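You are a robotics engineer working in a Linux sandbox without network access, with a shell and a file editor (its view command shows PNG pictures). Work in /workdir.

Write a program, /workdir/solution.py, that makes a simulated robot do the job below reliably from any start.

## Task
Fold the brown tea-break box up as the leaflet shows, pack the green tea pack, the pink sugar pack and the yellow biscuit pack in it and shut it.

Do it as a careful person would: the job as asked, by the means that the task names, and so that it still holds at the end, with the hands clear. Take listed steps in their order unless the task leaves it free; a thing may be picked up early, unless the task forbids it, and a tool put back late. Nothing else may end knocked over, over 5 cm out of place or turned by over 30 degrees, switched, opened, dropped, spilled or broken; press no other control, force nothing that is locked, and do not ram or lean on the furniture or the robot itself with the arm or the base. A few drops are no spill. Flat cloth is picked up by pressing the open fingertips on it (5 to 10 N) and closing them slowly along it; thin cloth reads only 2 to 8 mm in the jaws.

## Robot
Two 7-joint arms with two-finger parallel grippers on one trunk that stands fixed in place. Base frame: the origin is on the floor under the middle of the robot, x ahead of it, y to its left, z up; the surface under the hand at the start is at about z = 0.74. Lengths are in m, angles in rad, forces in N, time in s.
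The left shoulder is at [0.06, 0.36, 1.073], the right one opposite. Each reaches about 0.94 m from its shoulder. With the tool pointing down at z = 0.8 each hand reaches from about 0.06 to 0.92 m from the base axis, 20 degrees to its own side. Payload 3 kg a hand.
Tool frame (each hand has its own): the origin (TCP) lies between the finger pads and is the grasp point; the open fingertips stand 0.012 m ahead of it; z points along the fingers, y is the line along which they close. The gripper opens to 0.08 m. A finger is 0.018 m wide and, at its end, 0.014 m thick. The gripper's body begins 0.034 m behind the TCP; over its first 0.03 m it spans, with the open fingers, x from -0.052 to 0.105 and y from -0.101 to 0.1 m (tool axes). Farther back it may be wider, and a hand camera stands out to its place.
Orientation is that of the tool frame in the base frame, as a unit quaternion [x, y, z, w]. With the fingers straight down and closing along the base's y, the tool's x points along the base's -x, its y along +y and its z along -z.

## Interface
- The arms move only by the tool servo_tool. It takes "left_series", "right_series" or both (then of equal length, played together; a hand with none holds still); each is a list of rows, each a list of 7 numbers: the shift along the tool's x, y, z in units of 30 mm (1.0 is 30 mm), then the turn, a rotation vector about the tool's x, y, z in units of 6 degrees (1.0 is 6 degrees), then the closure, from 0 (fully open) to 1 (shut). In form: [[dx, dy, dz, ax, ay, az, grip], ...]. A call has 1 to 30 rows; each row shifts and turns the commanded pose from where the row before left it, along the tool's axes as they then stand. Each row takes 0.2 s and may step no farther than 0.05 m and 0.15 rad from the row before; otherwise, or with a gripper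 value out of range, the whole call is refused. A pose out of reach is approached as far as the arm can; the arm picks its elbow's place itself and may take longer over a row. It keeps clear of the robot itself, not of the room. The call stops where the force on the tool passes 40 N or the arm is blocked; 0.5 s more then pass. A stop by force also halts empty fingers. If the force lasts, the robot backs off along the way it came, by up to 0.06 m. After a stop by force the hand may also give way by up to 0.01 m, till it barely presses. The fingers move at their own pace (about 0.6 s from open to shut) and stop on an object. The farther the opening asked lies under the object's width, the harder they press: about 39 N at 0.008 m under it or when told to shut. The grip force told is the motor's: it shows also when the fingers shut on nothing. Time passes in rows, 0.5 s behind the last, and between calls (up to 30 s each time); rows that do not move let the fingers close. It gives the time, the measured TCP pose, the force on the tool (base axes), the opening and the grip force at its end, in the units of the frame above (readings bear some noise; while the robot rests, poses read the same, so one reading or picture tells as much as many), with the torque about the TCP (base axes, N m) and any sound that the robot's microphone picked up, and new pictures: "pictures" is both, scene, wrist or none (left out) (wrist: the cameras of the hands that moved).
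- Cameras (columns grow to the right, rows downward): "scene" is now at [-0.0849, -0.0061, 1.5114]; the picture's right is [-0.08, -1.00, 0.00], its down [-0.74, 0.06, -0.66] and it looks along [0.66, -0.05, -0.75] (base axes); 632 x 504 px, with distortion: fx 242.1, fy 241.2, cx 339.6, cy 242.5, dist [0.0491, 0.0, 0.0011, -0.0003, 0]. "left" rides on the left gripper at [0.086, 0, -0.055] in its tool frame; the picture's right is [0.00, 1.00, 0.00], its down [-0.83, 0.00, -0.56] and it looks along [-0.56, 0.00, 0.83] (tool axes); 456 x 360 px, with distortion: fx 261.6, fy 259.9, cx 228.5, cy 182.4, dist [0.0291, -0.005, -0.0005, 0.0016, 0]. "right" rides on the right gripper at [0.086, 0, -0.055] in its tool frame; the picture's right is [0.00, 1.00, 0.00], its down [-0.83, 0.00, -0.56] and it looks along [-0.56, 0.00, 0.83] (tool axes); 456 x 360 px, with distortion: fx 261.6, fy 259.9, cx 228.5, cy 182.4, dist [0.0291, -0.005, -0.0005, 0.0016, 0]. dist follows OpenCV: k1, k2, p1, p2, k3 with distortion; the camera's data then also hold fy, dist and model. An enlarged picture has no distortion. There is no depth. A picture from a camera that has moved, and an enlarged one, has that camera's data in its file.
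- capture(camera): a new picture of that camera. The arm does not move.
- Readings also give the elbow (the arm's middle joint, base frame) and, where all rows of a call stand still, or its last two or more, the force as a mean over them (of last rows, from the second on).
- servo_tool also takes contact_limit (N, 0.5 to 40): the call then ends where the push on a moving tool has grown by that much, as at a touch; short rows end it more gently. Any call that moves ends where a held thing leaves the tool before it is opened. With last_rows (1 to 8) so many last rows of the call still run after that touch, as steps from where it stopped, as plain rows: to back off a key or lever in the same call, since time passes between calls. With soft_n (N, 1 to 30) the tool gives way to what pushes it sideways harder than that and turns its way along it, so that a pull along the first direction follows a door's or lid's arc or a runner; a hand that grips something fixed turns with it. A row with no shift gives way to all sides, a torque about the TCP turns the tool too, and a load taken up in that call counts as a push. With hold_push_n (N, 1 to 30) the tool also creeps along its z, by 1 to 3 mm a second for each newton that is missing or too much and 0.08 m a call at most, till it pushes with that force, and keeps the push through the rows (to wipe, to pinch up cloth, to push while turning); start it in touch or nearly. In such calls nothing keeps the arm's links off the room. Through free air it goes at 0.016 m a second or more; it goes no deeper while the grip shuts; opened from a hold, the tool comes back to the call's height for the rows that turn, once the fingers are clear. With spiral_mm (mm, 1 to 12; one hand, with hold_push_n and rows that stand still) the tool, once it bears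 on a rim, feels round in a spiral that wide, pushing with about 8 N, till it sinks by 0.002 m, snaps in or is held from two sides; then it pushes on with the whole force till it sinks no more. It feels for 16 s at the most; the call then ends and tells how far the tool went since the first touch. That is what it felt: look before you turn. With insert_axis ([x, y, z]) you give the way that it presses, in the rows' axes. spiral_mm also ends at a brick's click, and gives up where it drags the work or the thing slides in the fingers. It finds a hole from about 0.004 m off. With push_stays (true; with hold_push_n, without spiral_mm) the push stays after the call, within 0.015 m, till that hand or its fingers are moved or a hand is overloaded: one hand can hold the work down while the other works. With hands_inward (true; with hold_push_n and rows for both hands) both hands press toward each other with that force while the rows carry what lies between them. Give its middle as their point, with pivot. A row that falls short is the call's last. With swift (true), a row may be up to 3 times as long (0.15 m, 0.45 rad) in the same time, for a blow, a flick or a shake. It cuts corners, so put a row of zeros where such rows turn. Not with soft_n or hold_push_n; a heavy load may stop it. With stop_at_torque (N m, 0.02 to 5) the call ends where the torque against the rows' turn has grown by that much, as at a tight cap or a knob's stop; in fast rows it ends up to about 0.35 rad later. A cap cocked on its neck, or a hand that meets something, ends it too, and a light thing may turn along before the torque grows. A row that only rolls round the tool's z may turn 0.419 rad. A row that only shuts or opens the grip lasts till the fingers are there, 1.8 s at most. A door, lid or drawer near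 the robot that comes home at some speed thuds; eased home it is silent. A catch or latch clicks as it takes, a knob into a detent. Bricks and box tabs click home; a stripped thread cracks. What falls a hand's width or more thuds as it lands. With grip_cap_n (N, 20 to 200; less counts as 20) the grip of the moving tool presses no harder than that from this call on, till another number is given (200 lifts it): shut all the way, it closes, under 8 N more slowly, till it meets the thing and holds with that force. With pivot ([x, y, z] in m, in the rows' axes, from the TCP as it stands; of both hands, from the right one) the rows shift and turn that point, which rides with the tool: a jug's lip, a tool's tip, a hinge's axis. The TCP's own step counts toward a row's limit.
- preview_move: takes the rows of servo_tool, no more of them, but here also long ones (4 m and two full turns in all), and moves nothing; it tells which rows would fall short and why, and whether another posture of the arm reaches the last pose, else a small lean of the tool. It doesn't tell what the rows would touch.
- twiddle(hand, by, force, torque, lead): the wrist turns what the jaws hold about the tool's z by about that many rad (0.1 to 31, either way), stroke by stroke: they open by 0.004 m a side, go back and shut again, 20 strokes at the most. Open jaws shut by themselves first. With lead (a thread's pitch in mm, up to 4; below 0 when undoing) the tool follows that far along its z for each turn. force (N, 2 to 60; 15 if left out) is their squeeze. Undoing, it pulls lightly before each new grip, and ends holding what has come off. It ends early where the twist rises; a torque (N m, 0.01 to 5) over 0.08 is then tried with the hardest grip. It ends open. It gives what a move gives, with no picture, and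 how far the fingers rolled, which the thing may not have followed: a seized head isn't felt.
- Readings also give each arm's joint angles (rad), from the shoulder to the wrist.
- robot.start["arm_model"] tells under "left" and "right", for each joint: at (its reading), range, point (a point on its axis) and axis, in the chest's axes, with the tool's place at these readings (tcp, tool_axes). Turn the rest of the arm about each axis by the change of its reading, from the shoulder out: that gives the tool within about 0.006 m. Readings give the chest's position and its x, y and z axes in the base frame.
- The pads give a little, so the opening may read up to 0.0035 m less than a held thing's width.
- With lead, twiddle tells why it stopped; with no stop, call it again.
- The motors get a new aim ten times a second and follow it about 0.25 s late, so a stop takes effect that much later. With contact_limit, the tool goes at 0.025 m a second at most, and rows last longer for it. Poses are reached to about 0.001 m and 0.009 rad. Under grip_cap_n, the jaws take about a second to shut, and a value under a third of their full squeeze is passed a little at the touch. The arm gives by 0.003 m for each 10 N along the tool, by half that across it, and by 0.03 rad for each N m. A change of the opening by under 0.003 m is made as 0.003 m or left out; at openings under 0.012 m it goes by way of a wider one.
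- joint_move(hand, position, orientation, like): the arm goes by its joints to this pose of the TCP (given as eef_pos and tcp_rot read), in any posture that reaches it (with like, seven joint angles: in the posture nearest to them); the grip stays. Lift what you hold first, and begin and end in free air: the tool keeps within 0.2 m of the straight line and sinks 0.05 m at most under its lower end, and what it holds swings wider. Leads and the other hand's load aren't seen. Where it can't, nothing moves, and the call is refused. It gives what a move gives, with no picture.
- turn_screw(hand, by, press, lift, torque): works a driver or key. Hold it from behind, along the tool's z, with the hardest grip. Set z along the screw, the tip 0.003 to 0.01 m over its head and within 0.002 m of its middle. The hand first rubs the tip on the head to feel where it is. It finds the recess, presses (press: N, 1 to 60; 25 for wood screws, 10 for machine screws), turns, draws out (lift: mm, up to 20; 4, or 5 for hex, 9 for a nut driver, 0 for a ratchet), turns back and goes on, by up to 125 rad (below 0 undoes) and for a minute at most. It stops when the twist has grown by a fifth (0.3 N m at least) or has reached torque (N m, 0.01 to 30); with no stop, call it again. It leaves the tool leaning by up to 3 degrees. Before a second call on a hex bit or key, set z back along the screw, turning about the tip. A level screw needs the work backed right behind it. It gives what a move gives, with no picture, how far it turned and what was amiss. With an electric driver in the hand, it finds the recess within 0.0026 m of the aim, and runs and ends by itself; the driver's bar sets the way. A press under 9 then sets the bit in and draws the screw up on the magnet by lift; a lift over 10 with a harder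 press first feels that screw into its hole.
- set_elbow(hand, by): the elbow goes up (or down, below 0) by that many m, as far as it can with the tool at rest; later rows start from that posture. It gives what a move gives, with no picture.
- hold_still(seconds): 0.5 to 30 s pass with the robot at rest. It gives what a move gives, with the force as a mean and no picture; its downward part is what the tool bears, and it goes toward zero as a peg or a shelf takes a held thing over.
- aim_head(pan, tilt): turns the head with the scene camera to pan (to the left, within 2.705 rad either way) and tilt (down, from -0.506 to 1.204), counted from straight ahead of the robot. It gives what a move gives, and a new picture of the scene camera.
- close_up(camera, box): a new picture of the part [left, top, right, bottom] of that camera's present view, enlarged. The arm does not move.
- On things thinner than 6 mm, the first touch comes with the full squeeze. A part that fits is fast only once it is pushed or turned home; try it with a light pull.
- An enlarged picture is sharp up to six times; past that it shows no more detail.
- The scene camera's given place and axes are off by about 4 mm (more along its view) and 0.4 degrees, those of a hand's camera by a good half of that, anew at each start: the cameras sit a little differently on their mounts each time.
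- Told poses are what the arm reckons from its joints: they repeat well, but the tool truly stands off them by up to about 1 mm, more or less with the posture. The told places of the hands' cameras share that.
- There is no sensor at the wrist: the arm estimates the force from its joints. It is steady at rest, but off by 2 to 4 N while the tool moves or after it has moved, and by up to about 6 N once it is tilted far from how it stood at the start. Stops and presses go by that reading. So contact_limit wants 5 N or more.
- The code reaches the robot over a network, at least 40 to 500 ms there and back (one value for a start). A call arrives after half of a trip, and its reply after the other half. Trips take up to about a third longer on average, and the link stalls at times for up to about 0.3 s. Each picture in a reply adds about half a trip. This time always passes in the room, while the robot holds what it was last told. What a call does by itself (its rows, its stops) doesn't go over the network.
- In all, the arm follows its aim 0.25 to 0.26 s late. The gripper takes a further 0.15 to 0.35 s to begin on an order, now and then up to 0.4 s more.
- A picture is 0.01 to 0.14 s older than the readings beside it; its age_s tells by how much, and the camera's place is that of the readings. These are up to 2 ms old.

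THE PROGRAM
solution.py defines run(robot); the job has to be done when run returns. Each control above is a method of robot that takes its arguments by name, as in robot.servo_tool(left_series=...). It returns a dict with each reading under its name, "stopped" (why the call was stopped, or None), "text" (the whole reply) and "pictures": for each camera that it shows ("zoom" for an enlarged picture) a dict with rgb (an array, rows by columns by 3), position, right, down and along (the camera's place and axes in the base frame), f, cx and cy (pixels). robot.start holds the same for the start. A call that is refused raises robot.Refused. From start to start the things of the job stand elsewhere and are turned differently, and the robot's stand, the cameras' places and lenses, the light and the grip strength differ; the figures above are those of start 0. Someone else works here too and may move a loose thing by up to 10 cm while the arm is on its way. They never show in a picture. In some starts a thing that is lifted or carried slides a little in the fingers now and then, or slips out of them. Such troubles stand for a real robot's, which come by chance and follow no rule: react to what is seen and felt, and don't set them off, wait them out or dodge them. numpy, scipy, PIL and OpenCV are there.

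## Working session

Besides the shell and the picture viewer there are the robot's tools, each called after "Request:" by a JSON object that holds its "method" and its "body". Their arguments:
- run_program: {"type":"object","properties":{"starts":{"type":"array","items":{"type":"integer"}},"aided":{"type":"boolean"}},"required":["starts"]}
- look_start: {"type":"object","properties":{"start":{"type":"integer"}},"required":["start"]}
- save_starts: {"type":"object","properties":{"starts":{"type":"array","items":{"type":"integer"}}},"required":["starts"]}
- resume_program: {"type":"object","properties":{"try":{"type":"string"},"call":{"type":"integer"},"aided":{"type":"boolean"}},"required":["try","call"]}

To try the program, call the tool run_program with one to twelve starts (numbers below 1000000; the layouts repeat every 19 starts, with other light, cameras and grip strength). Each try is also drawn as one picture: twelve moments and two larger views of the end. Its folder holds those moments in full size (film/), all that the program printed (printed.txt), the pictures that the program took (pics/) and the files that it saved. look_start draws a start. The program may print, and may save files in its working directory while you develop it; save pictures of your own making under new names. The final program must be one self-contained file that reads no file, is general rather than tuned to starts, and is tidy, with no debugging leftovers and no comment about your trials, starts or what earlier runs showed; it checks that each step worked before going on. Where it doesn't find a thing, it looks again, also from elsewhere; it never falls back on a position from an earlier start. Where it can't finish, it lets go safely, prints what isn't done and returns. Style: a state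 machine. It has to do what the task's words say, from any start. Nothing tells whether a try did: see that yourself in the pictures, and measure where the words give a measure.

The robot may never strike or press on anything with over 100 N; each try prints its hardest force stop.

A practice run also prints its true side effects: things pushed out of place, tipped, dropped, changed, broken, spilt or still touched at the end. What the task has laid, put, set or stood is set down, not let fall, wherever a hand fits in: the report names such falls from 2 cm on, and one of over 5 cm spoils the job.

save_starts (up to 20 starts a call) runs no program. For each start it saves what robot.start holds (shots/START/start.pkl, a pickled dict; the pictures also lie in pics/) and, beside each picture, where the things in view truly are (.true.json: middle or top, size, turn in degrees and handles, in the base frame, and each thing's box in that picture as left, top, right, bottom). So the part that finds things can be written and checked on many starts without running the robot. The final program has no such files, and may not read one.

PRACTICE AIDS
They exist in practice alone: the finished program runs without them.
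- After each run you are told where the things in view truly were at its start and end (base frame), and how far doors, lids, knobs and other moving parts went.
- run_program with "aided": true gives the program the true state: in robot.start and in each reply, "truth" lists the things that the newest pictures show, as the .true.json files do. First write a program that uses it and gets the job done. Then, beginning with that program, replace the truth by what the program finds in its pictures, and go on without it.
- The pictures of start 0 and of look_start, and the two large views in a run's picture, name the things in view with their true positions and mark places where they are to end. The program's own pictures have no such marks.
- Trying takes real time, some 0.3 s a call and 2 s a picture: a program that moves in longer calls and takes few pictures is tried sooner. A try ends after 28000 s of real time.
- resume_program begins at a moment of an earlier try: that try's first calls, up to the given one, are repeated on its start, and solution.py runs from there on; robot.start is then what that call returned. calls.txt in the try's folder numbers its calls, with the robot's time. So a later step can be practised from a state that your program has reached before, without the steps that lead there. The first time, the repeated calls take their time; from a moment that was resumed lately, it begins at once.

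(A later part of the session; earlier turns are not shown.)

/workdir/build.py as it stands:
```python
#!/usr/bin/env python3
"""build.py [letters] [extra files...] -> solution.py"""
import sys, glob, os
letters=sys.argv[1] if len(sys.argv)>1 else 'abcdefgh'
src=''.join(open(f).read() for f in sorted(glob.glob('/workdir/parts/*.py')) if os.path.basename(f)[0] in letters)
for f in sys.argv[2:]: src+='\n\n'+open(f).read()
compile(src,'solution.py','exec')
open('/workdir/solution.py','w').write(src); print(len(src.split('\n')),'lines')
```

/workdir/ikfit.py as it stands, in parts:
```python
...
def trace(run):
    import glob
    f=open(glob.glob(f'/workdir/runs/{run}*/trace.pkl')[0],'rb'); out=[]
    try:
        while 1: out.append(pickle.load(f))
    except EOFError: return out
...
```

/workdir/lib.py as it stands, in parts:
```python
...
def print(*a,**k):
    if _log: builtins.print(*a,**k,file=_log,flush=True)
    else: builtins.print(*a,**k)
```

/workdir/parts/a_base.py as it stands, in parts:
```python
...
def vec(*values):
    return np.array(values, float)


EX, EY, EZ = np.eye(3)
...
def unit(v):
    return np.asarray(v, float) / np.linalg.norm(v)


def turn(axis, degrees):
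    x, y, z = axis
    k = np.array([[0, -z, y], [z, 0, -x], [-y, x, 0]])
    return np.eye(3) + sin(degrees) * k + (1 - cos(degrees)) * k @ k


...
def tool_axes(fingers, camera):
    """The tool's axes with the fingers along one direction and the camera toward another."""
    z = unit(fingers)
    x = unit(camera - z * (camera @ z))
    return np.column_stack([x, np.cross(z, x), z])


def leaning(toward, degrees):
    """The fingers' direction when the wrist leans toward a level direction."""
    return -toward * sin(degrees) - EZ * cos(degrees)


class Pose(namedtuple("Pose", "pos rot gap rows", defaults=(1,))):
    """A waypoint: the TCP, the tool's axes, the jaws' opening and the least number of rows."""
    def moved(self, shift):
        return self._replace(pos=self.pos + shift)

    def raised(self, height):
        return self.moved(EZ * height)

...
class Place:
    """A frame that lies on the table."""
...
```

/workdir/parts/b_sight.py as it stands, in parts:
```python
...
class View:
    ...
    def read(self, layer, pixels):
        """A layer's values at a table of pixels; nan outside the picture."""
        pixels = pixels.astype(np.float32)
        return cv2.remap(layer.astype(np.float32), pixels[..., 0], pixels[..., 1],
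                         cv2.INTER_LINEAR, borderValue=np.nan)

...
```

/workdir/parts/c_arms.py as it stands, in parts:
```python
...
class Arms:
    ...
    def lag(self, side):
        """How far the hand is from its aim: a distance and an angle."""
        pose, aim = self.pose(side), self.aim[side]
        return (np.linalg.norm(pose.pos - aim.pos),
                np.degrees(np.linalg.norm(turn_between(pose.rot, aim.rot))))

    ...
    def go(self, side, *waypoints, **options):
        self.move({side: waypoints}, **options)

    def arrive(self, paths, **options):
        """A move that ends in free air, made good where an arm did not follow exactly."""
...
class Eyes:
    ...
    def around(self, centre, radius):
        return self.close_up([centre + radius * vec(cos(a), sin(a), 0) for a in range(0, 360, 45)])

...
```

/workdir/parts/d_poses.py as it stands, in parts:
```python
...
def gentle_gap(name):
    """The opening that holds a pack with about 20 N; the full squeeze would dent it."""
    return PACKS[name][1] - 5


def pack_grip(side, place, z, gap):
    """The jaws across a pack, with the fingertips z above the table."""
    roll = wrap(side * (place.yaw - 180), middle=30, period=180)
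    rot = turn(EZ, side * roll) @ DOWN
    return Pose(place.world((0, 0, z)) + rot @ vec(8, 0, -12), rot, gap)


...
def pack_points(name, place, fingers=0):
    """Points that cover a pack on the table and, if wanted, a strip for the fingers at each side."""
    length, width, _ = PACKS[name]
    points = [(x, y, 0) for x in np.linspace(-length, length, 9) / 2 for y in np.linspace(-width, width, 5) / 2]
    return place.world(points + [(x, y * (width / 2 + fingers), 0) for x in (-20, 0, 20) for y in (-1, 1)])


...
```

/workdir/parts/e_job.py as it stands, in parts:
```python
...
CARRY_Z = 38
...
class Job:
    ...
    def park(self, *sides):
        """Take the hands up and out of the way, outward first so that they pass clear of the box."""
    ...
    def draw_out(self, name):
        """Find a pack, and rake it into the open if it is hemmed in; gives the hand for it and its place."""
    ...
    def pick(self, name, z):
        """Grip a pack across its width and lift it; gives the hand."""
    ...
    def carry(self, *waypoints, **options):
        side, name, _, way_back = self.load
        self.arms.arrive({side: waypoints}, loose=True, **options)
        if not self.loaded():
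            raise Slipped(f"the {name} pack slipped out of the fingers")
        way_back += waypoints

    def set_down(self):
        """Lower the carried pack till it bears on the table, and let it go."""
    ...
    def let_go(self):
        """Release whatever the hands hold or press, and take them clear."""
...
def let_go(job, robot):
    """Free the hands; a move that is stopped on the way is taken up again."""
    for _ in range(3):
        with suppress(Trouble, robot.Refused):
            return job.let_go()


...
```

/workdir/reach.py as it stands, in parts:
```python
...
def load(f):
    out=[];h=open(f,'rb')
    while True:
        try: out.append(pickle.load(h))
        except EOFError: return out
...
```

```bash
cd /workdir && ./build.py abcde devtail.py && cat cfg.py sum.sh
```

```text
1999 lines
RETRY=4
FROM=[]
#!/bin/bash
# sum.sh run : troubles and ends
for d in /workdir/runs/$1_*; do echo "== $(basename $d)"; grep -h "TROUBLE\|END\|stopped\|  truth" $d/log.txt | cut -c1-${2:-190}; grep -h . $d/printed.txt | head -5 | cut -c1-150; done
```

Request:
{"method": "run_program", "body": {"starts": [141,140], "aided": true}}

```text
start 141: the program ran to its end; ended at 762 s after 447 calls; force stops 1, the hardest at 40 N; side effects: none; picture: runs/105_start141/film.png
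truly, at the start (base frame, m): brown tea-break box middle [0.397, -0.17, 0.741], turned -88.0 degrees; green tea pack middle [0.555, 0.179, 0.749], turned -20.0 degrees; brown tea-break box inside top [0.401, -0.17, 0.743], turned -88.0 degrees; pink sugar pack middle [0.61, -0.404, 0.748], turned -106.0 degrees; yellow biscuit pack middle [0.432, -0.49, 0.749], turned -113.0 degrees; brown tea-break box right inner wall middle [0.404, -0.374, 0.741], turned to 0.0 degrees (shut 90.0, open 0.0); brown tea-break box left lid wing middle [0.572, -0.048, 0.741], turned to 0.0 degrees (shut 90.0, open 0.0); brown tea-break box right wall top middle [0.403, -0.34, 0.741], turned to 0.0 degrees (shut 90.0, open 0.0); brown tea-break box left back ear middle [0.481, -0.04, 0.741], turned to 0.0 degrees (shut 90.0, open 0.0); brown tea-break box right outer wall middle [0.402, -0.305, 0.741], turned to -0.0 degrees (shut 90.0, open 0.0); brown tea-break box right back ear middle [0.491, -0.292, 0.741], turned to 0.0 degrees (shut 90.0, open 0.0); brown tea-break box left inner wall middle [0.389, 0.034, 0.741], turned to 0.0 degrees (shut 90.0, open 0.0); brown tea-break box left wall top middle [0.39, 0.0, 0.741], turned to 0.0 degrees (shut 90.0, open 0.0); brown tea-break box left outer wall middle [0.391, -0.035, 0.741], turned to -0.0 degrees (shut 90.0, open 0.0); brown tea-break box lid middle [0.576, -0.163, 0.741], turned to -0.0 degrees (shut 90.0, open 0.0); brown tea-break box right front ear middle [0.312, -0.299, 0.741], turned to -0.0 degrees (shut 90.0, open 0.0)
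truly, at the end (base frame, m): brown tea-break box middle [0.523, -0.001, 0.741], turned -91.0 degrees; thumb nut middle [0.525, 0.42, 0.747], turned -90.0 degrees; cup sign middle [0.616, 0.415, 0.795], turned -90.0 degrees; thumb nut middle [0.525, 0.5, 0.747], turned -90.0 degrees; strainer middle [0.615, 0.515, 0.752], turned -90.0 degrees; drain funnel middle [0.715, 0.415, 0.778], turned -90.0 degrees; brown tea-break box right wall top middle [0.522, -0.101, 0.805], turned to 82.1 degrees (shut 90.0, open 0.0); brown tea-break box left wall top middle [0.524, 0.1, 0.805], turned to 84.1 degrees (shut 90.0, open 0.0); brown tea-break box right outer wall middle [0.522, -0.104, 0.773], turned to 89.6 degrees (shut 90.0, open 0.0); brown tea-break box left outer wall middle [0.524, 0.103, 0.773], turned to 89.6 degrees (shut 90.0, open 0.0); brown tea-break box right inner wall middle [0.522, -0.097, 0.774], turned to 97.2 degrees (shut 90.0, open 0.0); brown tea-break box left inner wall middle [0.524, 0.096, 0.774], turned to 95.2 degrees (shut 90.0, open 0.0); brown tea-break box right lid wing middle [0.523, -0.093, 0.779], turned to 89.1 degrees (shut 90.0, open 0.0); brown tea-break box left lid wing middle [0.524, 0.092, 0.779], turned to 89.1 degrees (shut 90.0, open 0.0); top plate middle [0.545, 0.75, 0.761], turned -90.0 degrees; brown tea-break box lid middle [0.523, -0.001, 0.802], turned to 91.2 degrees (shut 90.0, open 0.0)
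truly, parts that move: brown tea-break box right inner wall turns from 90 (shut) to 0 (open) degrees: 0 at the start, 0 to 106.6 on the way, 97.2 at the end; brown tea-break box left lid wing turns from 90 (shut) to 0 (open) degrees: 0 at the start, 0 to 144.4 on the way, 89.1 at the end; brown tea-break box right wall top turns from 90 (shut) to 0 (open) degrees: 0 at the start, 0 to 98.6 on the way, 82.1 at the end; brown tea-break box left back ear turns from 90 (shut) to 0 (open) degrees: 0 at the start, -74.4 to 143.5 on the way, 89.5 at the end; brown tea-break box right outer wall turns from 90 (shut) to 0 (open) degrees: -0 at the start, -1.7 to 90.4 on the way, 89.6 at the end; brown tea-break box right back ear turns from 90 (shut) to 0 (open) degrees: 0 at the start, -74.4 to 147.2 on the way, 89.5 at the end; brown tea-break box left inner wall turns from 90 (shut) to 0 (open) degrees: 0 at the start, -0.2 to 110.5 on the way, 95.2 at the end; brown tea-break box left wall top turns from 90 (shut) to 0 (open) degrees: 0 at the start, -0.6 to 98.5 on the way, 84.1 at the end

start 140: the program ran to its end; ended at 830 s after 468 calls; force stops 0; side effects: none; picture: runs/105_start140/film.png
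truly, at the start (base frame, m): brown tea-break box middle [0.403, -0.091, 0.741], turned -91.0 degrees; green tea pack middle [0.505, 0.258, 0.749], turned 9.0 degrees; brown tea-break box inside top [0.407, -0.091, 0.743], turned -91.0 degrees; pink sugar pack middle [0.535, -0.33, 0.748], turned -87.0 degrees; yellow biscuit pack middle [0.377, -0.51, 0.749], turned -22.0 degrees; brown tea-break box left back ear middle [0.494, 0.034, 0.741], turned to 0.0 degrees (shut 90.0, open 0.0); brown tea-break box left lid wing middle [0.585, 0.022, 0.741], turned to 0.0 degrees (shut 90.0, open 0.0); brown tea-break box left inner wall middle [0.406, 0.113, 0.741], turned to 0.0 degrees (shut 90.0, open 0.0); brown tea-break box left wall top middle [0.405, 0.079, 0.741], turned to 0.0 degrees (shut 90.0, open 0.0); brown tea-break box left outer wall middle [0.405, 0.044, 0.741], turned to -0.0 degrees (shut 90.0, open 0.0); brown tea-break box back wall middle [0.494, -0.092, 0.741], turned to -0.0 degrees (shut 90.0, open 0.0); brown tea-break box lid middle [0.583, -0.094, 0.741], turned to -0.0 degrees (shut 90.0, open 0.0); brown tea-break box left front ear middle [0.316, 0.036, 0.741], turned to -0.0 degrees (shut 90.0, open 0.0); brown tea-break box tuck flap middle [0.668, -0.095, 0.741], turned to -0.0 degrees (shut 90.0, open 0.0); brown tea-break box right inner wall middle [0.401, -0.295, 0.741], turned to 0.0 degrees (shut 90.0, open 0.0); box leaflet middle [0.808, -0.053, 0.873], turned -87.0 degrees
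truly, at the end (base frame, m): brown tea-break box middle [0.482, -0.001, 0.741], turned -91.0 degrees; cup sign middle [0.566, 0.415, 0.795], turned -90.0 degrees; thumb nut middle [0.475, 0.42, 0.747], turned -90.0 degrees; thumb nut middle [0.475, 0.5, 0.747], turned -90.0 degrees; strainer middle [0.565, 0.515, 0.752], turned -90.0 degrees; drain funnel middle [0.665, 0.415, 0.778], turned -90.0 degrees; drain bottle middle [0.665, 0.515, 0.8], turned -90.0 degrees; brown tea-break box right wall top middle [0.48, -0.101, 0.805], turned to 83.2 degrees (shut 90.0, open 0.0); brown tea-break box left wall top middle [0.484, 0.1, 0.805], turned to 82.2 degrees (shut 90.0, open 0.0); brown tea-break box right outer wall middle [0.48, -0.104, 0.773], turned to 89.6 degrees (shut 90.0, open 0.0); brown tea-break box left outer wall middle [0.484, 0.103, 0.773], turned to 89.6 degrees (shut 90.0, open 0.0); brown tea-break box right inner wall middle [0.48, -0.097, 0.774], turned to 96.1 degrees (shut 90.0, open 0.0); brown tea-break box left inner wall middle [0.484, 0.096, 0.774], turned to 97.1 degrees (shut 90.0, open 0.0); brown tea-break box right lid wing middle [0.481, -0.093, 0.779], turned to 89.1 degrees (shut 90.0, open 0.0); brown tea-break box left lid wing middle [0.485, 0.092, 0.779], turned to 89.1 degrees (shut 90.0, open 0.0); top plate middle [0.495, 0.75, 0.761], turned -90.0 degrees
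truly, parts that move: brown tea-break box left back ear turns from 90 (shut) to 0 (open) degrees: 0 at the start, -70.3 to 141.8 on the way, 89.5 at the end; brown tea-break box left lid wing turns from 90 (shut) to 0 (open) degrees: 0 at the start, 0 to 141.7 on the way, 89.1 at the end; brown tea-break box left inner wall turns from 90 (shut) to 0 (open) degrees: 0 at the start, -0.1 to 108.4 on the way, 97.1 at the end; brown tea-break box left wall top turns from 90 (shut) to 0 (open) degrees: 0 at the start, -0.8 to 97.4 on the way, 82.2 at the end; brown tea-break box left outer wall turns from 90 (shut) to 0 (open) degrees: -0 at the start, -1.5 to 90.4 on the way, 89.6 at the end; brown tea-break box back wall turns from 90 (shut) to 0 (open) degrees: -0 at the start, -0 to 159.8 on the way, 90.8 at the end; brown tea-break box lid turns from 90 (shut) to 0 (open) degrees: -0 at the start, -25.9 to 91.5 on the way, 91.5 at the end; brown tea-break box left front ear turns from 90 (shut) to 0 (open) degrees: -0 at the start, -0 to 152.7 on the way, 89.5 at the end
```

```bash
cd /workdir && ./sum.sh 105; sed -n '/PACK/,/WINGS/p' runs/105_start141/log.txt | cut -c1-200; grep -n "draw_out\|pick" runs/105_start141/moves.txt | cut -c1-190
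```

```text
== 105_start140
   [24] stopped stopped in row 2 (right hand): the held thing left the tool; the commanded pose is now the measured one
  [24] TROUBLE Slipped the pink pack slipped out of the fingers @ step:1847 clear_table:1598 carry:1512
    truth (403,-91,-91,0)
  [304] TROUBLE Moved the pink pack was moved @ step:1847 pack:1774 pick:1487
    truth F=90 B=89 lO=90 lT=81 lI=98 lBe=90 lFe=90 rO=90 rT=83 rI=96 rBe=90 rFe=90 (488,1,-90,0)
[468] t=830 END DONE real 1452 (elbow -0.35, Fmax 22)
== 105_start141
[447] t=762 END DONE real 1463 (elbow -0.35, Fmax 20)
[278] t=478 PACK (elbow -0.35, Fmax 9)
  [281] look 1552/1676 d0.9,0.2,0.1 (531,0,-90) err(0.8,0.1,0.0) F=90/90 B=90
   slip pink (-7.3,10.0,-0.2)
  [293] look 1556/1672 d0.9,0.2,0.1 (531,0,-90) err(0.9,0.2,0.0) F=90/90 B=90/89
   slip pink (1.4,0.9,1.2)
[301] t=512 PACK (elbow -0.38, Fmax 4)
  [304] look 1556/1664 d0.9,0.2,0.1 (531,0,-90) err(0.4,0.2,-0.0) F=90/90 B=90 p(-51,4,11)/0/0
   slip yellow (-8.8,10.5,-3.2)
  [315] look 1564/1668 d0.9,0.2,0.1 (532,0,-90) err(0.6,0.3,-0.0) F=90/90 B=90/89 p(-51,4,11)/0/0
   slip yellow (1.9,2.0,2.8)
[321] t=542 PACK (elbow -0.40, Fmax 2)
  [324] look 1564/1660 d0.8,0.2,0.1 (532,0,-90) err(0.7,0.2,-0.0) F=90/90 B=91 p(-62,3,11)/0/0 y(-15,8,12)/0/0
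   slip green (-11.2,13.2,-1.8)
  [340] look 1560/1656 d0.8,0.2,0.1 (532,0,-90) err(0.8,0.1,-0.0) F=90/90 B=91/89 p(-62,3,11)/0/0 y(-15,8,12)/0/0
   slip green (0.2,0.5,1.2)
[346] t=574 PACK (elbow -0.36, Fmax 2)
  [350] look 1576/1668 d0.8,0.2,0.1 (533,-0,-90) err(0.7,-0.0,0.3) F=90/90 B=91 p(-62,4,11)/-0/0 y(-15,9,12)/-0/0 g(45,7,12)/-0/0
[350] t=578 WINGS (elbow -0.35, Fmax 2)
1:   [17] Lclear_table:1597>pick:1484 l(-346.3,166.4,65.0) F(-1,-0,-0) g80.0 j2.3,-0.4,0.5,0.3 e0.35
2:   [19] Lclear_table:1597>pick:1489 l(-348.3,164.5,32.2) F(0,-1,0) g80.0 j2.3,-0.5,0.4,0.3 e0.35
3:   [20] Lclear_table:1597>pick:1490 l(-348.1,164.7,6.2) F(1,-1,2) g80.0 j2.3,-0.5,0.4,0.4 e0.35
4:   [21] Lclear_table:1597>pick:1492 l(-348.0,164.8,6.2) F(1,-1,1) g54.6 j2.3,-0.5,0.4,0.4 e0.35
5:   [23] Lclear_table:1597>pick:1495>carry:1510 l(-348.9,164.8,37.8) F(0,-0,-1) g54.6 j2.3,-0.5,0.4,0.3 e0.35
196:   [283] Lpack:1774>pick:1484 r(410.5,77.0,64.4) F(0,-0,0) g80.0 j2.2,-0.0,0.5,-1.4 e-0.38
197:   [285] Lpack:1774>pick:1489 r(411.0,76.8,32.2) F(-0,-0,0) g80.0 j2.2,-0.0,0.4,-1.4 e-0.38
198:   [286] Lpack:1774>pick:1490 r(410.9,77.0,6.3) F(0,-1,1) g80.0 j2.2,-0.0,0.4,-1.4 e-0.38
199:   [287] Lpack:1774>pick:1492 r(410.9,77.0,6.3) F(0,-1,4) g44.3 j2.2,-0.0,0.4,-1.4 e-0.38
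200:   [289] Lpack:1774>pick:1495>carry:1510 r(410.6,76.9,38.0) F(1,-0,-0) g44.3 j2.2,-0.0,0.4,-1.4 e-0.38
209:   [306] Lpack:1774>pick:1484 r(496.7,-101.9,64.8) F(-0,-1,0) g80.0 j2.7,0.1,0.3,-1.6 e-0.39
210:   [308] Lpack:1774>pick:1489 r(495.7,-101.5,31.6) F(0,1,-0) g80.0 j2.7,0.2,0.2,-1.7 e-0.40
211:   [309] Lpack:1774>pick:1490 r(496.2,-102.0,8.3) F(1,0,-1) g80.0 j2.7,0.3,0.1,-1.7 e-0.40
212:   [310] Lpack:1774>pick:1492 r(496.2,-102.1,8.2) F(1,-0,-1) g48.7 j2.7,0.3,0.1,-1.7 e-0.40
213:   [312] Lpack:1774>pick:1495>carry:1510 r(496.2,-102.2,37.1) F(1,-1,-0) g48.7 j2.7,0.2,0.2,-1.7 e-0.40
221:   [327] Lpack:1774>pick:1482>draw_out:1468>locate:1163 l(-299.3,-111.8,277.9) F(-0,-2,-1) g79.7 j2.7,0.3,1.0,-0.1 e0.30 r(301.0,-112.3,278.2) F(0,-1,-1) g79.7 j2.7,0.1,1.0,0.1 e-0.33
222:   [329] Lpack:1774>pick:1482>draw_out:1470>park:1181 l(-299.6,-111.6,277.9) F(-0,-2,-1) g79.7 j2.7,0.3,1.0,-0.1 e0.30
223:   [331] Lpack:1774>pick:1484 l(-201.8,140.8,65.1) F(1,-0,1) g79.7 j1.9,-0.4,0.7,-0.0 e0.36
224:   [333] Lpack:1774>pick:1489 l(-203.9,138.7,31.2) F(-1,0,-0) g79.7 j1.9,-0.4,0.6,-0.0 e0.36
225:   [334] Lpack:1774>pick:1490 l(-203.7,138.7,8.6) F(1,-2,0) g79.7 j1.8,-0.4,0.6,0.0 e0.35
226:   [335] Lpack:1774>pick:1492 l(-203.5,138.6,8.7) F(1,-2,1) g54.2 j1.8,-0.4,0.6,0.0 e0.35
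227:   [337] Lpack:1774>pick:1495>carry:1510 l(-204.2,138.6,37.6) F(-0,-1,-2) g54.2 j1.9,-0.4,0.6,-0.0 e0.36
```

```bash
cd /workdir && python3 - <<'E'
import pickle
f=open('runs/105_start141/trace.pkl','rb')
while 1:
    try: n,name,k,r=pickle.load(f)
    except EOFError: break
    if r.get('stopped'): print(n,k.get('contact_limit'),r['stopped'][:130])
E
ls runs/105_start141/*.pkl | grep PACK; cat > cfg.py <<'E'
RETRY=4
FROM=[]
STATE='/workdir/runs/105_start141/state_0301_PACK.pkl'
lab='''
side=self.pick('yellow',9); self.set_down(); self.arms.go(side, self.arms.aim[side].raised(100)); self.park()
'''
def hook(G,job): G['film'](job,['draw_out'],['right'])
E
```

```text
25 6 stopped in row 9 (left hand): the force on the tool changed by as much as was asked; the commanded pose now lies on the row's line
64 6 stopped in row 3 (left hand): the force on the tool changed by as much as was asked; the commanded pose now lies on the row's line
81 6 stopped in row 3 (right hand): the force on the tool passed its limit at 40 N (the readings are from after the stop); the commande
83 6 stopped in row 2 (right hand): the force on the tool changed by as much as was asked; the commanded pose now lies on the row's lin
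96 6 stopped in row 3 (right hand): the force on the tool changed by as much as was asked; the commanded pose now lies on the row's lin
98 6 stopped in row 2 (right hand): the force on the tool changed by as much as was asked; the commanded pose now lies on the row's lin
143 6 stopped in row 4 (left hand): the force on the tool changed by as much as was asked; the commanded pose now lies on the row's line
145 6 stopped in row 3 (left hand): the force on the tool changed by as much as was asked; the commanded pose now lies on the row's line
179 6 stopped in row 4 (right hand): the force on the tool changed by as much as was asked; the commanded pose now lies on the row's lin
181 6 stopped in row 2 (right hand): the force on the tool changed by as much as was asked; the commanded pose now lies on the row's lin
245 6 stopped in row 3 (left hand): the force on the tool changed by as much as was asked; the commanded pose now lies on the row's line
247 6 stopped in row 2 (left hand): the force on the tool changed by as much as was asked; the commanded pose now lies on the row's line
276 6 stopped in row 2 (left hand): the force on the tool changed by as much as was asked; the commanded pose now lies on the row's line
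358 6 stopped in row 3 (right hand): the force on the tool changed by as much as was asked; the commanded pose now lies on the row's lin
360 6 stopped in row 2 (right hand): the force on the tool changed by as much as was asked; the commanded pose now lies on the row's lin
395 6 stopped in row 3 (left hand): the force on the tool changed by as much as was asked; the commanded pose now lies on the row's line
397 6 stopped in row 3 (left hand): the force on the tool changed by as much as was asked; the commanded pose now lies on the row's line
runs/105_start141/state_0278_PACK.pkl
runs/105_start141/state_0301_PACK.pkl
runs/105_start141/state_0321_PACK.pkl
runs/105_start141/state_0346_PACK.pkl
```

Request:
{"method": "resume_program", "body": {"try": "103_start141", "call": 315, "aided": true}}

```text
start 141: the program ran to its end; ended at 560 s after 27 calls; force stops 4, the hardest at 40 N; side effects: none; picture: runs/106_start141/film.png
truly, at the start (base frame, m): brown tea-break box middle [0.397, -0.17, 0.741], turned -88.0 degrees; green tea pack middle [0.555, 0.179, 0.749], turned -20.0 degrees; brown tea-break box inside top [0.401, -0.17, 0.743], turned -88.0 degrees; pink sugar pack middle [0.61, -0.404, 0.748], turned -106.0 degrees; yellow biscuit pack middle [0.432, -0.49, 0.749], turned -113.0 degrees; brown tea-break box right inner wall middle [0.404, -0.374, 0.741], turned to 0.0 degrees (shut 90.0, open 0.0); brown tea-break box left lid wing middle [0.572, -0.048, 0.741], turned to 0.0 degrees (shut 90.0, open 0.0); brown tea-break box right wall top middle [0.403, -0.34, 0.741], turned to 0.0 degrees (shut 90.0, open 0.0); brown tea-break box left back ear middle [0.481, -0.04, 0.741], turned to 0.0 degrees (shut 90.0, open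 0.0); brown tea-break box right outer wall middle [0.402, -0.305, 0.741], turned to -0.0 degrees (shut 90.0, open 0.0); brown tea-break box right back ear middle [0.491, -0.292, 0.741], turned to 0.0 degrees (shut 90.0, open 0.0); brown tea-break box left inner wall middle [0.389, 0.034, 0.741], turned to 0.0 degrees (shut 90.0, open 0.0); brown tea-break box left wall top middle [0.39, 0.0, 0.741], turned to 0.0 degrees (shut 90.0, open 0.0); brown tea-break box left outer wall middle [0.391, -0.035, 0.741], turned to -0.0 degrees (shut 90.0, open 0.0); brown tea-break box lid middle [0.576, -0.163, 0.741], turned to -0.0 degrees (shut 90.0, open 0.0); brown tea-break box right front ear middle [0.312, -0.299, 0.741], turned to -0.0 degrees (shut 90.0, open 0.0)
truly, at the end (base frame, m): brown tea-break box middle [0.532, 0.001, 0.741], turned -90.0 degrees; green tea pack middle [0.677, 0.197, 0.749], turned -30.0 degrees; brown tea-break box inside top [0.536, 0.001, 0.743], turned -90.0 degrees; pink sugar pack middle [0.536, 0.049, 0.751], turned -180.0 degrees; yellow biscuit pack middle [0.501, -0.512, 0.749], turned -122.0 degrees; thumb nut middle [0.525, 0.42, 0.747], turned -90.0 degrees; cup sign middle [0.616, 0.415, 0.795], turned -90.0 degrees; thumb nut middle [0.525, 0.5, 0.747], turned -90.0 degrees; strainer middle [0.615, 0.515, 0.752], turned -90.0 degrees; drain funnel middle [0.715, 0.415, 0.778], turned -90.0 degrees; brown tea-break box left lid wing middle [0.591, 0.116, 0.863], turned to 1.2 degrees (shut 90.0, open 0.0); brown tea-break box right lid wing middle [0.592, -0.115, 0.863], turned to 0.8 degrees (shut 90.0, open 0.0); drain bottle middle [0.715, 0.515, 0.8], turned -90.0 degrees; brown tea-break box left wall top middle [0.531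, 0.101, 0.805], turned to 81.8 degrees (shut 90.0, open 0.0); brown tea-break box right wall top middle [0.532, -0.1, 0.805], turned to 82.6 degrees (shut 90.0, open 0.0); brown tea-break box left outer wall middle [0.531, 0.104, 0.773], turned to 89.6 degrees (shut 90.0, open 0.0)
truly, parts that move: brown tea-break box right inner wall turns from 90 (shut) to 0 (open) degrees: 0 at the start, 0 to 0 on the way, 0 at the end; brown tea-break box left lid wing turns from 90 (shut) to 0 (open) degrees: 0 at the start, 0 to 1.2 on the way, 1.2 at the end; brown tea-break box right wall top turns from 90 (shut) to 0 (open) degrees: 0 at the start, 0 to 82.6 on the way, 82.6 at the end; brown tea-break box left back ear turns from 90 (shut) to 0 (open) degrees: 0 at the start, 0 to 0 on the way, 0 at the end; brown tea-break box right outer wall turns from 90 (shut) to 0 (open) degrees: -0 at the start, -0 to -0 on the way, -0 at the end; brown tea-break box right back ear turns from 90 (shut) to 0 (open) degrees: 0 at the start, 0 to 0 on the way, 0 at the end; brown tea-break box left inner wall turns from 90 (shut) to 0 (open) degrees: 0 at the start, 0 to 97.5 on the way, 97.5 at the end; brown tea-break box left wall top turns from 90 (shut) to 0 (open) degrees: 0 at the start, 0 to 81.8 on the way, 81.8 at the end
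```

```bash
cd /workdir && cat runs/106_start141/log.txt | cut -c1-160; cut -c1-170 runs/106_start141/moves.txt; cat runs/106_start141/printed.txt; ls runs/106_start141/pics | grep png | tail -14; sed -n '78,84p' runs/105_start141/calls.txt; grep "\[8[0-3]\]\|\[79\]" runs/105_start141/moves.txt
```

```text
resumed /workdir/runs/105_start141/state_0301_PACK.pkl
   film pick:1482>draw_out:1470>park:1181 lO=90 lT=82 rT=83 (532.0,1.0,-90.0)
   film pick:1482>draw_out:1474 lO=90 lT=82 lI=98 rT=83 (532.0,1.0,-90.0)
   film pick:1482>draw_out:1475 lO=90 lT=82 lI=98 rT=83 (532.0,1.0,-90.0)
   film pick:1482>draw_out:1476 lO=90 lT=82 lI=98 rT=83 (532.0,1.0,-90.0)
   film pick:1482>draw_out:1477 lO=90 lT=82 lI=98 rT=83 (532.0,1.0,-90.0)
   film pick:1482>draw_out:1478>park:1181 lO=90 lT=82 lI=98 rT=83 (532.0,1.0,-90.0)
   film pick:1482>draw_out:1470>park:1181 lO=90 lT=82 lI=98 rT=83 (532.0,1.0,-90.0)
   slip yellow (-7.9,11.8,-2.5)
   [304] Lpick:1482>draw_out:1474 r(620.7,-37.1,39.6) F(-1,-0,2) g23.6 j2.4,-1.1,0.3,2.1 e-0.46
   [306] Lpick:1482>draw_out:1475 r(620.7,-36.6,11.9) F(-0,-0,0) g23.6 j2.3,-1.0,0.2,2.1 e-0.44
   [308] Lpick:1482>draw_out:1476 r(566.1,-37.1,11.9) F(-0,-0,1) g23.6 j2.4,-0.9,0.2,2.1 e-0.39
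   [310] Lpick:1482>draw_out:1477 r(565.9,-37.1,241.1) F(1,0,1) g23.6 j2.5,-0.6,0.8,1.7 e-0.40
   [312] Lpick:1482>draw_out:1478>park:1181 r(561.3,-37.2,240.3) F(1,-1,0) g23.6 j2.4,-0.1,0.8,1.2 e-0.40
   [317] Lpick:1484 r(518.0,-32.7,64.7) F(0,-1,0) g79.7 j2.5,0.1,0.4,-1.4 e-0.40
   [319] Lpick:1489 r(517.5,-33.5,31.7) F(1,-0,0) g79.7 j2.5,0.1,0.3,-1.5 e-0.41
   [320] Lpick:1490 r(517.3,-34.2,8.6) F(0,-1,0) g79.7 j2.5,0.1,0.2,-1.5 e-0.42
   [321] Lpick:1492 r(517.9,-33.3,9.0) F(0,-1,-0) g48.7 j2.5,0.1,0.2,-1.5 e-0.42
   [323] Lpick:1495>carry:1510 r(517.5,-33.0,38.1) F(1,0,-1) g48.7 j2.5,0.1,0.3,-1.5 e-0.41
   [324] Lset_down:1521 r(517.3,-33.4,9.0) F(-0,-0,0) g48.7 j2.5,0.1,0.2,-1.5 e-0.42
   [325] Lset_down:1524 r(517.7,-33.5,78.4) F(1,0,-1) g62.6 j2.5,0.1,0.4,-1.4 e-0.40
   [326] L r(517.5,-34.0,179.1) F(2,0,-1) g62.6 j2.5,-0.0,0.7,-1.4 e-0.39
   [327] Lpark:1181 r(517.3,-33.7,179.0) F(2,0,-0) g62.6 j2.5,-0.0,0.7,-1.4 e-0.39
361_zoom.png
362_right.png
365_right.png
367_right.png
369_right.png
371_right.png
373_right.png
375_zoom.png
376_right.png
378_right.png
382_right.png
78 114.8 s servo_tool
79 117.4 s servo_tool
80 118.3 s servo_tool
81 119.4 s servo_tool
82 122.2 s servo_tool
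83 123.2 s servo_tool
84 124.0 s servo_tool
   [79] Lplace_blank:1659>take_front:1264 r(46.0,-68.1,52.5) F(-0,-0,-0) g2.5 j3.0,-0.1,0.1,-1.1 e-0.32
   [80] Lplace_blank:1659>take_front:1268 r(45.7,-59.8,38.7) F(2,-0,1) g2.5 j3.0,-0.2,0.0,-1.0 e-0.31
   [81] Lplace_blank:1659>take_front:1269>seat:1283 r(45.7,-59.4,36.1) F(1,-1,1) g2.5 j3.0,-0.2,0.0,-1.0 e-0.31
   [82] Lplace_blank:1660>drag:1274 r(-122.4,-22.6,37.3) F(-1,0,1) g2.5 j2.6,-0.1,0.2,-0.7 e-0.24
   [83] Lplace_blank:1660>drag:1278>seat:1283 r(45.0,-58.9,36.0) F(-0,0,2) g2.5 j2.6,-0.1,0.2,-0.7 e-0.24
```

```bash
cd /workdir && cat > cfg.py <<'E'
RETRY=4
FROM=[]
STATE='/workdir/runs/105_start141/state_0301_PACK.pkl'
lab='''
for side,x,y,roll in [(1,340,-600,-90),(1,420,-600,-90),(1,700,-600,-90),(1,340,-500,-90),(1,420,-500,-90),(1,520,-500,-90),(1,780,-500,-90),(1,380,-200,90),(1,520,-190,90),(1,760,-250,0),(-1,450,320,-90),(-1,600,420,-90),(-1,800,420,-90),(-1,450,190,90)]:
  for extra in (0,10):
    way=turn(EZ,side*roll)@-EX
    rot=turn(EY,-extra)@tool_axes(leaning(way,22),way)
    start=Pose(vec(x,y,740+35)-rot@vec(9,0,12),rot,24)
    try:
        arms.arrive({side:[start.moved(way*70).raised(200),start.raised(200),start]})
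        j=arms.read(side,'joint angles'); log(side,x,y,roll,extra,'j',fm(j[3:],2),'elbow',fm(arms.read(side,'elbow'),2),'lag',fm(arms.lag(side),1),f't={spy.t:.0f}')
        arms.go(side,start.raised(200))
    except Trouble as e:
        log(side,x,y,roll,extra,'TROUBLE',str(e)[:100],fm(arms.read(side,'joint angles')[3:],2),fm(arms.read(side,'elbow'),2)); arms.go(side,arms.aim[side].raised(100))
    self.park(side)
'''
E
```

```text
(no output)
```

Request:
{"method": "resume_program", "body": {"try": "103_start141", "call": 315}}

```text
start 141: the program ran to its end; ended at 823 s after 112 calls; force stops 5, the hardest at 40 N; side effects: none; picture: runs/107_start141/film.png
truly, at the start (base frame, m): brown tea-break box middle [0.397, -0.17, 0.741], turned -88.0 degrees; green tea pack middle [0.555, 0.179, 0.749], turned -20.0 degrees; brown tea-break box inside top [0.401, -0.17, 0.743], turned -88.0 degrees; pink sugar pack middle [0.61, -0.404, 0.748], turned -106.0 degrees; yellow biscuit pack middle [0.432, -0.49, 0.749], turned -113.0 degrees; brown tea-break box right inner wall middle [0.404, -0.374, 0.741], turned to 0.0 degrees (shut 90.0, open 0.0); brown tea-break box left lid wing middle [0.572, -0.048, 0.741], turned to 0.0 degrees (shut 90.0, open 0.0); brown tea-break box right wall top middle [0.403, -0.34, 0.741], turned to 0.0 degrees (shut 90.0, open 0.0); brown tea-break box left back ear middle [0.481, -0.04, 0.741], turned to 0.0 degrees (shut 90.0, open 0.0); brown tea-break box right outer wall middle [0.402, -0.305, 0.741], turned to -0.0 degrees (shut 90.0, open 0.0); brown tea-break box right back ear middle [0.491, -0.292, 0.741], turned to 0.0 degrees (shut 90.0, open 0.0); brown tea-break box left inner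 wall middle [0.389, 0.034, 0.741], turned to 0.0 degrees (shut 90.0, open 0.0); brown tea-break box left wall top middle [0.39, 0.0, 0.741], turned to 0.0 degrees (shut 90.0, open 0.0); brown tea-break box left outer wall middle [0.391, -0.035, 0.741], turned to -0.0 degrees (shut 90.0, open 0.0); brown tea-break box lid middle [0.576, -0.163, 0.741], turned to -0.0 degrees (shut 90.0, open 0.0); brown tea-break box right front ear middle [0.312, -0.299, 0.741], turned to -0.0 degrees (shut 90.0, open 0.0)
truly, at the end (base frame, m): brown tea-break box middle [0.532, 0.001, 0.741], turned -90.0 degrees; green tea pack middle [0.677, 0.197, 0.749], turned -30.0 degrees; brown tea-break box inside top [0.536, 0.001, 0.743], turned -90.0 degrees; pink sugar pack middle [0.536, 0.049, 0.751], turned -180.0 degrees; yellow biscuit pack middle [0.493, -0.553, 0.749], turned -117.0 degrees; thumb nut middle [0.525, 0.42, 0.747], turned -90.0 degrees; cup sign middle [0.613, 0.415, 0.795], turned -90.0 degrees; thumb nut middle [0.525, 0.5, 0.747], turned -90.0 degrees; strainer middle [0.615, 0.515, 0.752], turned -90.0 degrees; drain funnel middle [0.714, 0.414, 0.778], turned -90.0 degrees; brown tea-break box left lid wing middle [0.591, 0.116, 0.863], turned to 1.2 degrees (shut 90.0, open 0.0); brown tea-break box right lid wing middle [0.592, -0.115, 0.863], turned to 0.8 degrees (shut 90.0, open 0.0); drain bottle middle [0.715, 0.515, 0.8], turned -90.0 degrees; brown tea-break box left wall top middle [0.531, 0.101, 0.805], turned to 81.8 degrees (shut 90.0, open 0.0); brown tea-break box right wall top middle [0.532, -0.1, 0.805], turned to 82.6 degrees (shut 90.0, open 0.0); brown tea-break box left outer wall middle [0.531, 0.104, 0.773], turned to 89.6 degrees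 (shut 90.0, open 0.0)
truly, parts that move: brown tea-break box right inner wall turns from 90 (shut) to 0 (open) degrees: 0 at the start, 0 to 96.7 on the way, 96.7 at the end; brown tea-break box left lid wing turns from 90 (shut) to 0 (open) degrees: 0 at the start, 0 to 1.2 on the way, 1.2 at the end; brown tea-break box right wall top turns from 90 (shut) to 0 (open) degrees: 0 at the start, 0 to 82.6 on the way, 82.6 at the end; brown tea-break box left back ear turns from 90 (shut) to 0 (open) degrees: 0 at the start, 0 to 0 on the way, 0 at the end; brown tea-break box right outer wall turns from 90 (shut) to 0 (open) degrees: -0 at the start, -0 to 89.6 on the way, 89.6 at the end; brown tea-break box right back ear turns from 90 (shut) to 0 (open) degrees: 0 at the start, 0 to 0 on the way, 0 at the end; brown tea-break box left inner wall turns from 90 (shut) to 0 (open) degrees: 0 at the start, 0 to 97.5 on the way, 97.5 at the end; brown tea-break box left wall top turns from 90 (shut) to 0 (open) degrees: 0 at the start, 0 to 81.8 on the way, 81.8 at the end
```

```bash
cd /workdir && cat runs/107_start141/log.txt | cut -c1-160; cat runs/107_start141/printed.txt
```

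```text
resumed /workdir/runs/105_start141/state_0301_PACK.pkl
1 340 -600 -90 0 j (2.69,1.77,0.44,-0.09) elbow (0.28,-0.17,1.22) lag (0.9,0.1) t=532
   [304] stopped stopped in row 3 (right hand): the force on the tool passed its limit at 40 N (the readings are from after the
1 340 -600 -90 10 j (2.71,2.13,0.50,-0.36) elbow (0.28,-0.16,1.22) lag (0.6,0.3) t=545
   [308] stopped stopped in row 4 (right hand): the force on the tool passed its limit at 40 N (the readings are from after the
1 420 -600 -90 0 j (2.58,-1.05,0.07,2.08) elbow (0.25,-0.39,1.34) lag (0.3,0.1) t=557
1 420 -600 -90 10 j (2.54,1.90,0.45,-0.10) elbow (0.29,-0.17,1.21) lag (0.7,0.3) t=568
1 700 -600 -90 0 j (1.70,-0.60,0.63,1.74) elbow (0.33,-0.44,1.24) lag (1.0,0.1) t=579
1 700 -600 -90 10 j (1.81,-0.72,0.38,1.91) elbow (0.32,-0.44,1.25) lag (0.5,0.3) t=589
1 340 -500 -90 0 j (2.83,1.69,0.50,0.32) elbow (0.18,-0.09,1.21) lag (1.3,0.1) t=600
1 340 -500 -90 10 j (2.90,2.08,0.85,0.35) elbow (0.10,-0.04,1.09) lag (0.7,0.3) t=611
1 420 -500 -90 0 j (2.77,-0.44,0.05,1.83) elbow (0.24,-0.30,1.34) lag (0.5,0.3) t=622
1 420 -500 -90 10 j (2.83,-0.53,-0.27,2.00) elbow (0.26,-0.26,1.31) lag (0.4,0.2) t=632
1 520 -500 -90 0 j (2.43,-0.77,0.32,2.07) elbow (0.26,-0.37,1.33) lag (1.3,0.1) t=643
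1 520 -500 -90 10 j (2.42,1.39,0.25,0.52) elbow (0.27,-0.17,1.24) lag (0.2,0.2) t=655
1 780 -500 -90 0 j (1.39,-0.52,0.83,1.79) elbow (0.36,-0.40,1.19) lag (1.6,0.0) t=666
1 780 -500 -90 10 j (1.55,-0.63,0.58,1.96) elbow (0.35,-0.40,1.21) lag (0.6,0.0) t=678
1 380 -200 90 0 j (2.71,1.55,0.39,-2.54) elbow (0.18,-0.27,1.36) lag (0.9,0.2) t=688
1 380 -200 90 10 j (2.72,1.98,0.45,-2.89) elbow (0.15,-0.23,1.36) lag (0.8,0.1) t=698
1 520 -190 90 0 j (2.38,0.98,0.38,-2.16) elbow (0.25,-0.31,1.33) lag (0.3,0.2) t=708
1 520 -190 90 10 j (2.39,1.44,0.26,-2.60) elbow (0.25,-0.29,1.33) lag (0.2,0.3) t=717
1 760 -250 0 0 j (1.78,-0.38,0.19,0.48) elbow (0.34,-0.33,1.23) lag (1.0,0.3) t=725
1 760 -250 0 10 j (1.83,-0.66,-0.07,0.82) elbow (0.34,-0.31,1.23) lag (0.5,0.1) t=734
-1 450 320 -90 0 j (2.67,0.27,0.33,1.73) elbow (0.17,0.18,1.32) lag (0.9,0.5) t=744
-1 450 320 -90 10 j (2.75,0.45,0.09,1.70) elbow (0.16,0.16,1.31) lag (0.8,0.2) t=754
   [390] stopped stopped in row 19 (left hand): the force on the tool passed its limit at 40 N (the readings are from after the
-1 600 420 -90 0 TROUBLE stopped in row 19 (left hand): the force on the tool passed its limit at 40 N (the readings are from (2.21,-0.69,0.70,2.07) (0.24,0.38,
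   [394] stopped stopped in row 19 (left hand): the force on the tool passed its limit at 40 N (the readings are from after the
-1 600 420 -90 10 TROUBLE stopped in row 19 (left hand): the force on the tool passed its limit at 40 N (the readings are from (2.33,0.68,0.40,1.20) (0.23,0.16,
-1 800 420 -90 0 j (1.27,-0.72,0.99,1.96) elbow (0.37,0.40,1.17) lag (1.1,0.3) t=787
   [402] stopped stopped in row 19 (left hand): the force on the tool passed its limit at 40 N (the readings are from after the
-1 800 420 -90 10 TROUBLE stopped in row 19 (left hand): the force on the tool passed its limit at 40 N (the readings are from (1.46,-0.68,0.72,2.06) (0.36,0.38
-1 450 190 90 0 j (2.56,1.18,0.30,-2.29) elbow (0.23,0.31,1.35) lag (0.9,0.1) t=808
-1 450 190 90 10 j (2.54,1.75,0.23,-2.83) elbow (0.22,0.28,1.35) lag (0.7,0.2) t=817
```

```bash
cd /workdir && cat > cfg.py <<'E'
RETRY=4
FROM=[]
STATE='/workdir/runs/105_start141/state_0301_PACK.pkl'
lab='''
def truth(name):
    self.eyes.around(self.packs[name].origin,180); return fm(spy.truth[name])
def put(name,x,y,yaw,gx,gy):
    side=self.pick(name,9); spot=Place(x,y,yaw,self.table)
    self.carry(pack_grip(side,spot,CARRY_Z,gentle_gap(name)),speed=150); self.set_down(); self.packs[name]=spot
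    arms.go(side,arms.aim[side].raised(100)); self.park(side)
    shift=vec(gx-x,gy-y,0); way=unit(shift)
    along=(pack_points(name,spot)-spot.origin)@way
    rot=tool_axes(leaning(-way,5),-way); start=Pose(spot.origin+way*(along.min()-17)+8*EZ-rot@vec(0,0,12),rot,24)
    arms.arrive({side:[start.raised(230),start]}); arms.go(side,start.moved(shift+8*way),speed=40); arms.go(side,start,start.raised(230)); self.park(side)
    self.packs[name]=Place(gx,gy,yaw,self.table); log('set up',truth(name))
def free(name):
    try: side,place=self.draw_out(name); log('freed',truth(name),f't={spy.t:.0f}')
    except Trouble as e: log('TROUBLE',e); self.let_go()
for args in [(480,-480,0,480,-597),(560,-290,0,560,-170),(650,-250,90,740,-250),(450,-460,90,450,-578),(500,-300,60,500,-175)]:
    try: put('yellow',*args)
    except Trouble as e: log('setup TROUBLE',e); self.let_go()
    free('yellow')
'''
E
```

```text
(no output)
```

Request:
{"method": "resume_program", "body": {"try": "103_start141", "call": 315, "aided": true}}

```text
start 141: the program ran to its end; ended at 830 s after 163 calls; force stops 4, the hardest at 49 N; side effects: none; picture: runs/108_start141/film.png
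truly, at the start (base frame, m): brown tea-break box middle [0.397, -0.17, 0.741], turned -88.0 degrees; green tea pack middle [0.555, 0.179, 0.749], turned -20.0 degrees; brown tea-break box inside top [0.401, -0.17, 0.743], turned -88.0 degrees; pink sugar pack middle [0.61, -0.404, 0.748], turned -106.0 degrees; yellow biscuit pack middle [0.432, -0.49, 0.749], turned -113.0 degrees; brown tea-break box right inner wall middle [0.404, -0.374, 0.741], turned to 0.0 degrees (shut 90.0, open 0.0); brown tea-break box left lid wing middle [0.572, -0.048, 0.741], turned to 0.0 degrees (shut 90.0, open 0.0); brown tea-break box right wall top middle [0.403, -0.34, 0.741], turned to 0.0 degrees (shut 90.0, open 0.0); brown tea-break box left back ear middle [0.481, -0.04, 0.741], turned to 0.0 degrees (shut 90.0, open 0.0); brown tea-break box right outer wall middle [0.402, -0.305, 0.741], turned to -0.0 degrees (shut 90.0, open 0.0); brown tea-break box right back ear middle [0.491, -0.292, 0.741], turned to 0.0 degrees (shut 90.0, open 0.0); brown tea-break box left inner wall middle [0.389, 0.034, 0.741], turned to 0.0 degrees (shut 90.0, open 0.0); brown tea-break box left wall top middle [0.39, 0.0, 0.741], turned to 0.0 degrees (shut 90.0, open 0.0); brown tea-break box left outer wall middle [0.391, -0.035, 0.741], turned to -0.0 degrees (shut 90.0, open 0.0); brown tea-break box lid middle [0.576, -0.163, 0.741], turned to -0.0 degrees (shut 90.0, open 0.0); brown tea-break box right front ear middle [0.312, -0.299, 0.741], turned to -0.0 degrees (shut 90.0, open 0.0)
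truly, at the end (base frame, m): brown tea-break box middle [0.532, 0.001, 0.741], turned -90.0 degrees; green tea pack middle [0.677, 0.197, 0.749], turned -30.0 degrees; brown tea-break box inside top [0.536, 0.001, 0.743], turned -90.0 degrees; pink sugar pack middle [0.536, 0.049, 0.751], turned -180.0 degrees; yellow biscuit pack middle [0.451, -0.57, 0.749], turned -90.0 degrees; thumb nut middle [0.525, 0.42, 0.747], turned -90.0 degrees; cup sign middle [0.616, 0.415, 0.795], turned -90.0 degrees; thumb nut middle [0.525, 0.5, 0.747], turned -90.0 degrees; strainer middle [0.615, 0.515, 0.752], turned -90.0 degrees; drain funnel middle [0.715, 0.415, 0.778], turned -90.0 degrees; brown tea-break box left lid wing middle [0.591, 0.116, 0.863], turned to 1.2 degrees (shut 90.0, open 0.0); brown tea-break box right lid wing middle [0.592, -0.115, 0.863], turned to 0.8 degrees (shut 90.0, open 0.0); drain bottle middle [0.715, 0.515, 0.8], turned -90.0 degrees; brown tea-break box left wall top middle [0.531, 0.101, 0.805], turned to 81.8 degrees (shut 90.0, open 0.0); brown tea-break box right wall top middle [0.532, -0.1, 0.805], turned to 82.6 degrees (shut 90.0, open 0.0); brown tea-break box left outer wall middle [0.531, 0.104, 0.773], turned to 89.6 degrees (shut 90.0, open 0.0)
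truly, parts that move: brown tea-break box right inner wall turns from 90 (shut) to 0 (open) degrees: 0 at the start, 0 to 96.7 on the way, 96.7 at the end; brown tea-break box left lid wing turns from 90 (shut) to 0 (open) degrees: 0 at the start, 0 to 1.2 on the way, 1.2 at the end; brown tea-break box right wall top turns from 90 (shut) to 0 (open) degrees: 0 at the start, 0 to 82.6 on the way, 82.6 at the end; brown tea-break box left back ear turns from 90 (shut) to 0 (open) degrees: 0 at the start, 0 to 0 on the way, 0 at the end; brown tea-break box right outer wall turns from 90 (shut) to 0 (open) degrees: -0 at the start, -0 to 89.6 on the way, 89.6 at the end; brown tea-break box right back ear turns from 90 (shut) to 0 (open) degrees: 0 at the start, 0 to 0 on the way, 0 at the end; brown tea-break box left inner wall turns from 90 (shut) to 0 (open) degrees: 0 at the start, 0 to 97.5 on the way, 97.5 at the end; brown tea-break box left wall top turns from 90 (shut) to 0 (open) degrees: 0 at the start, 0 to 81.8 on the way, 81.8 at the end
```

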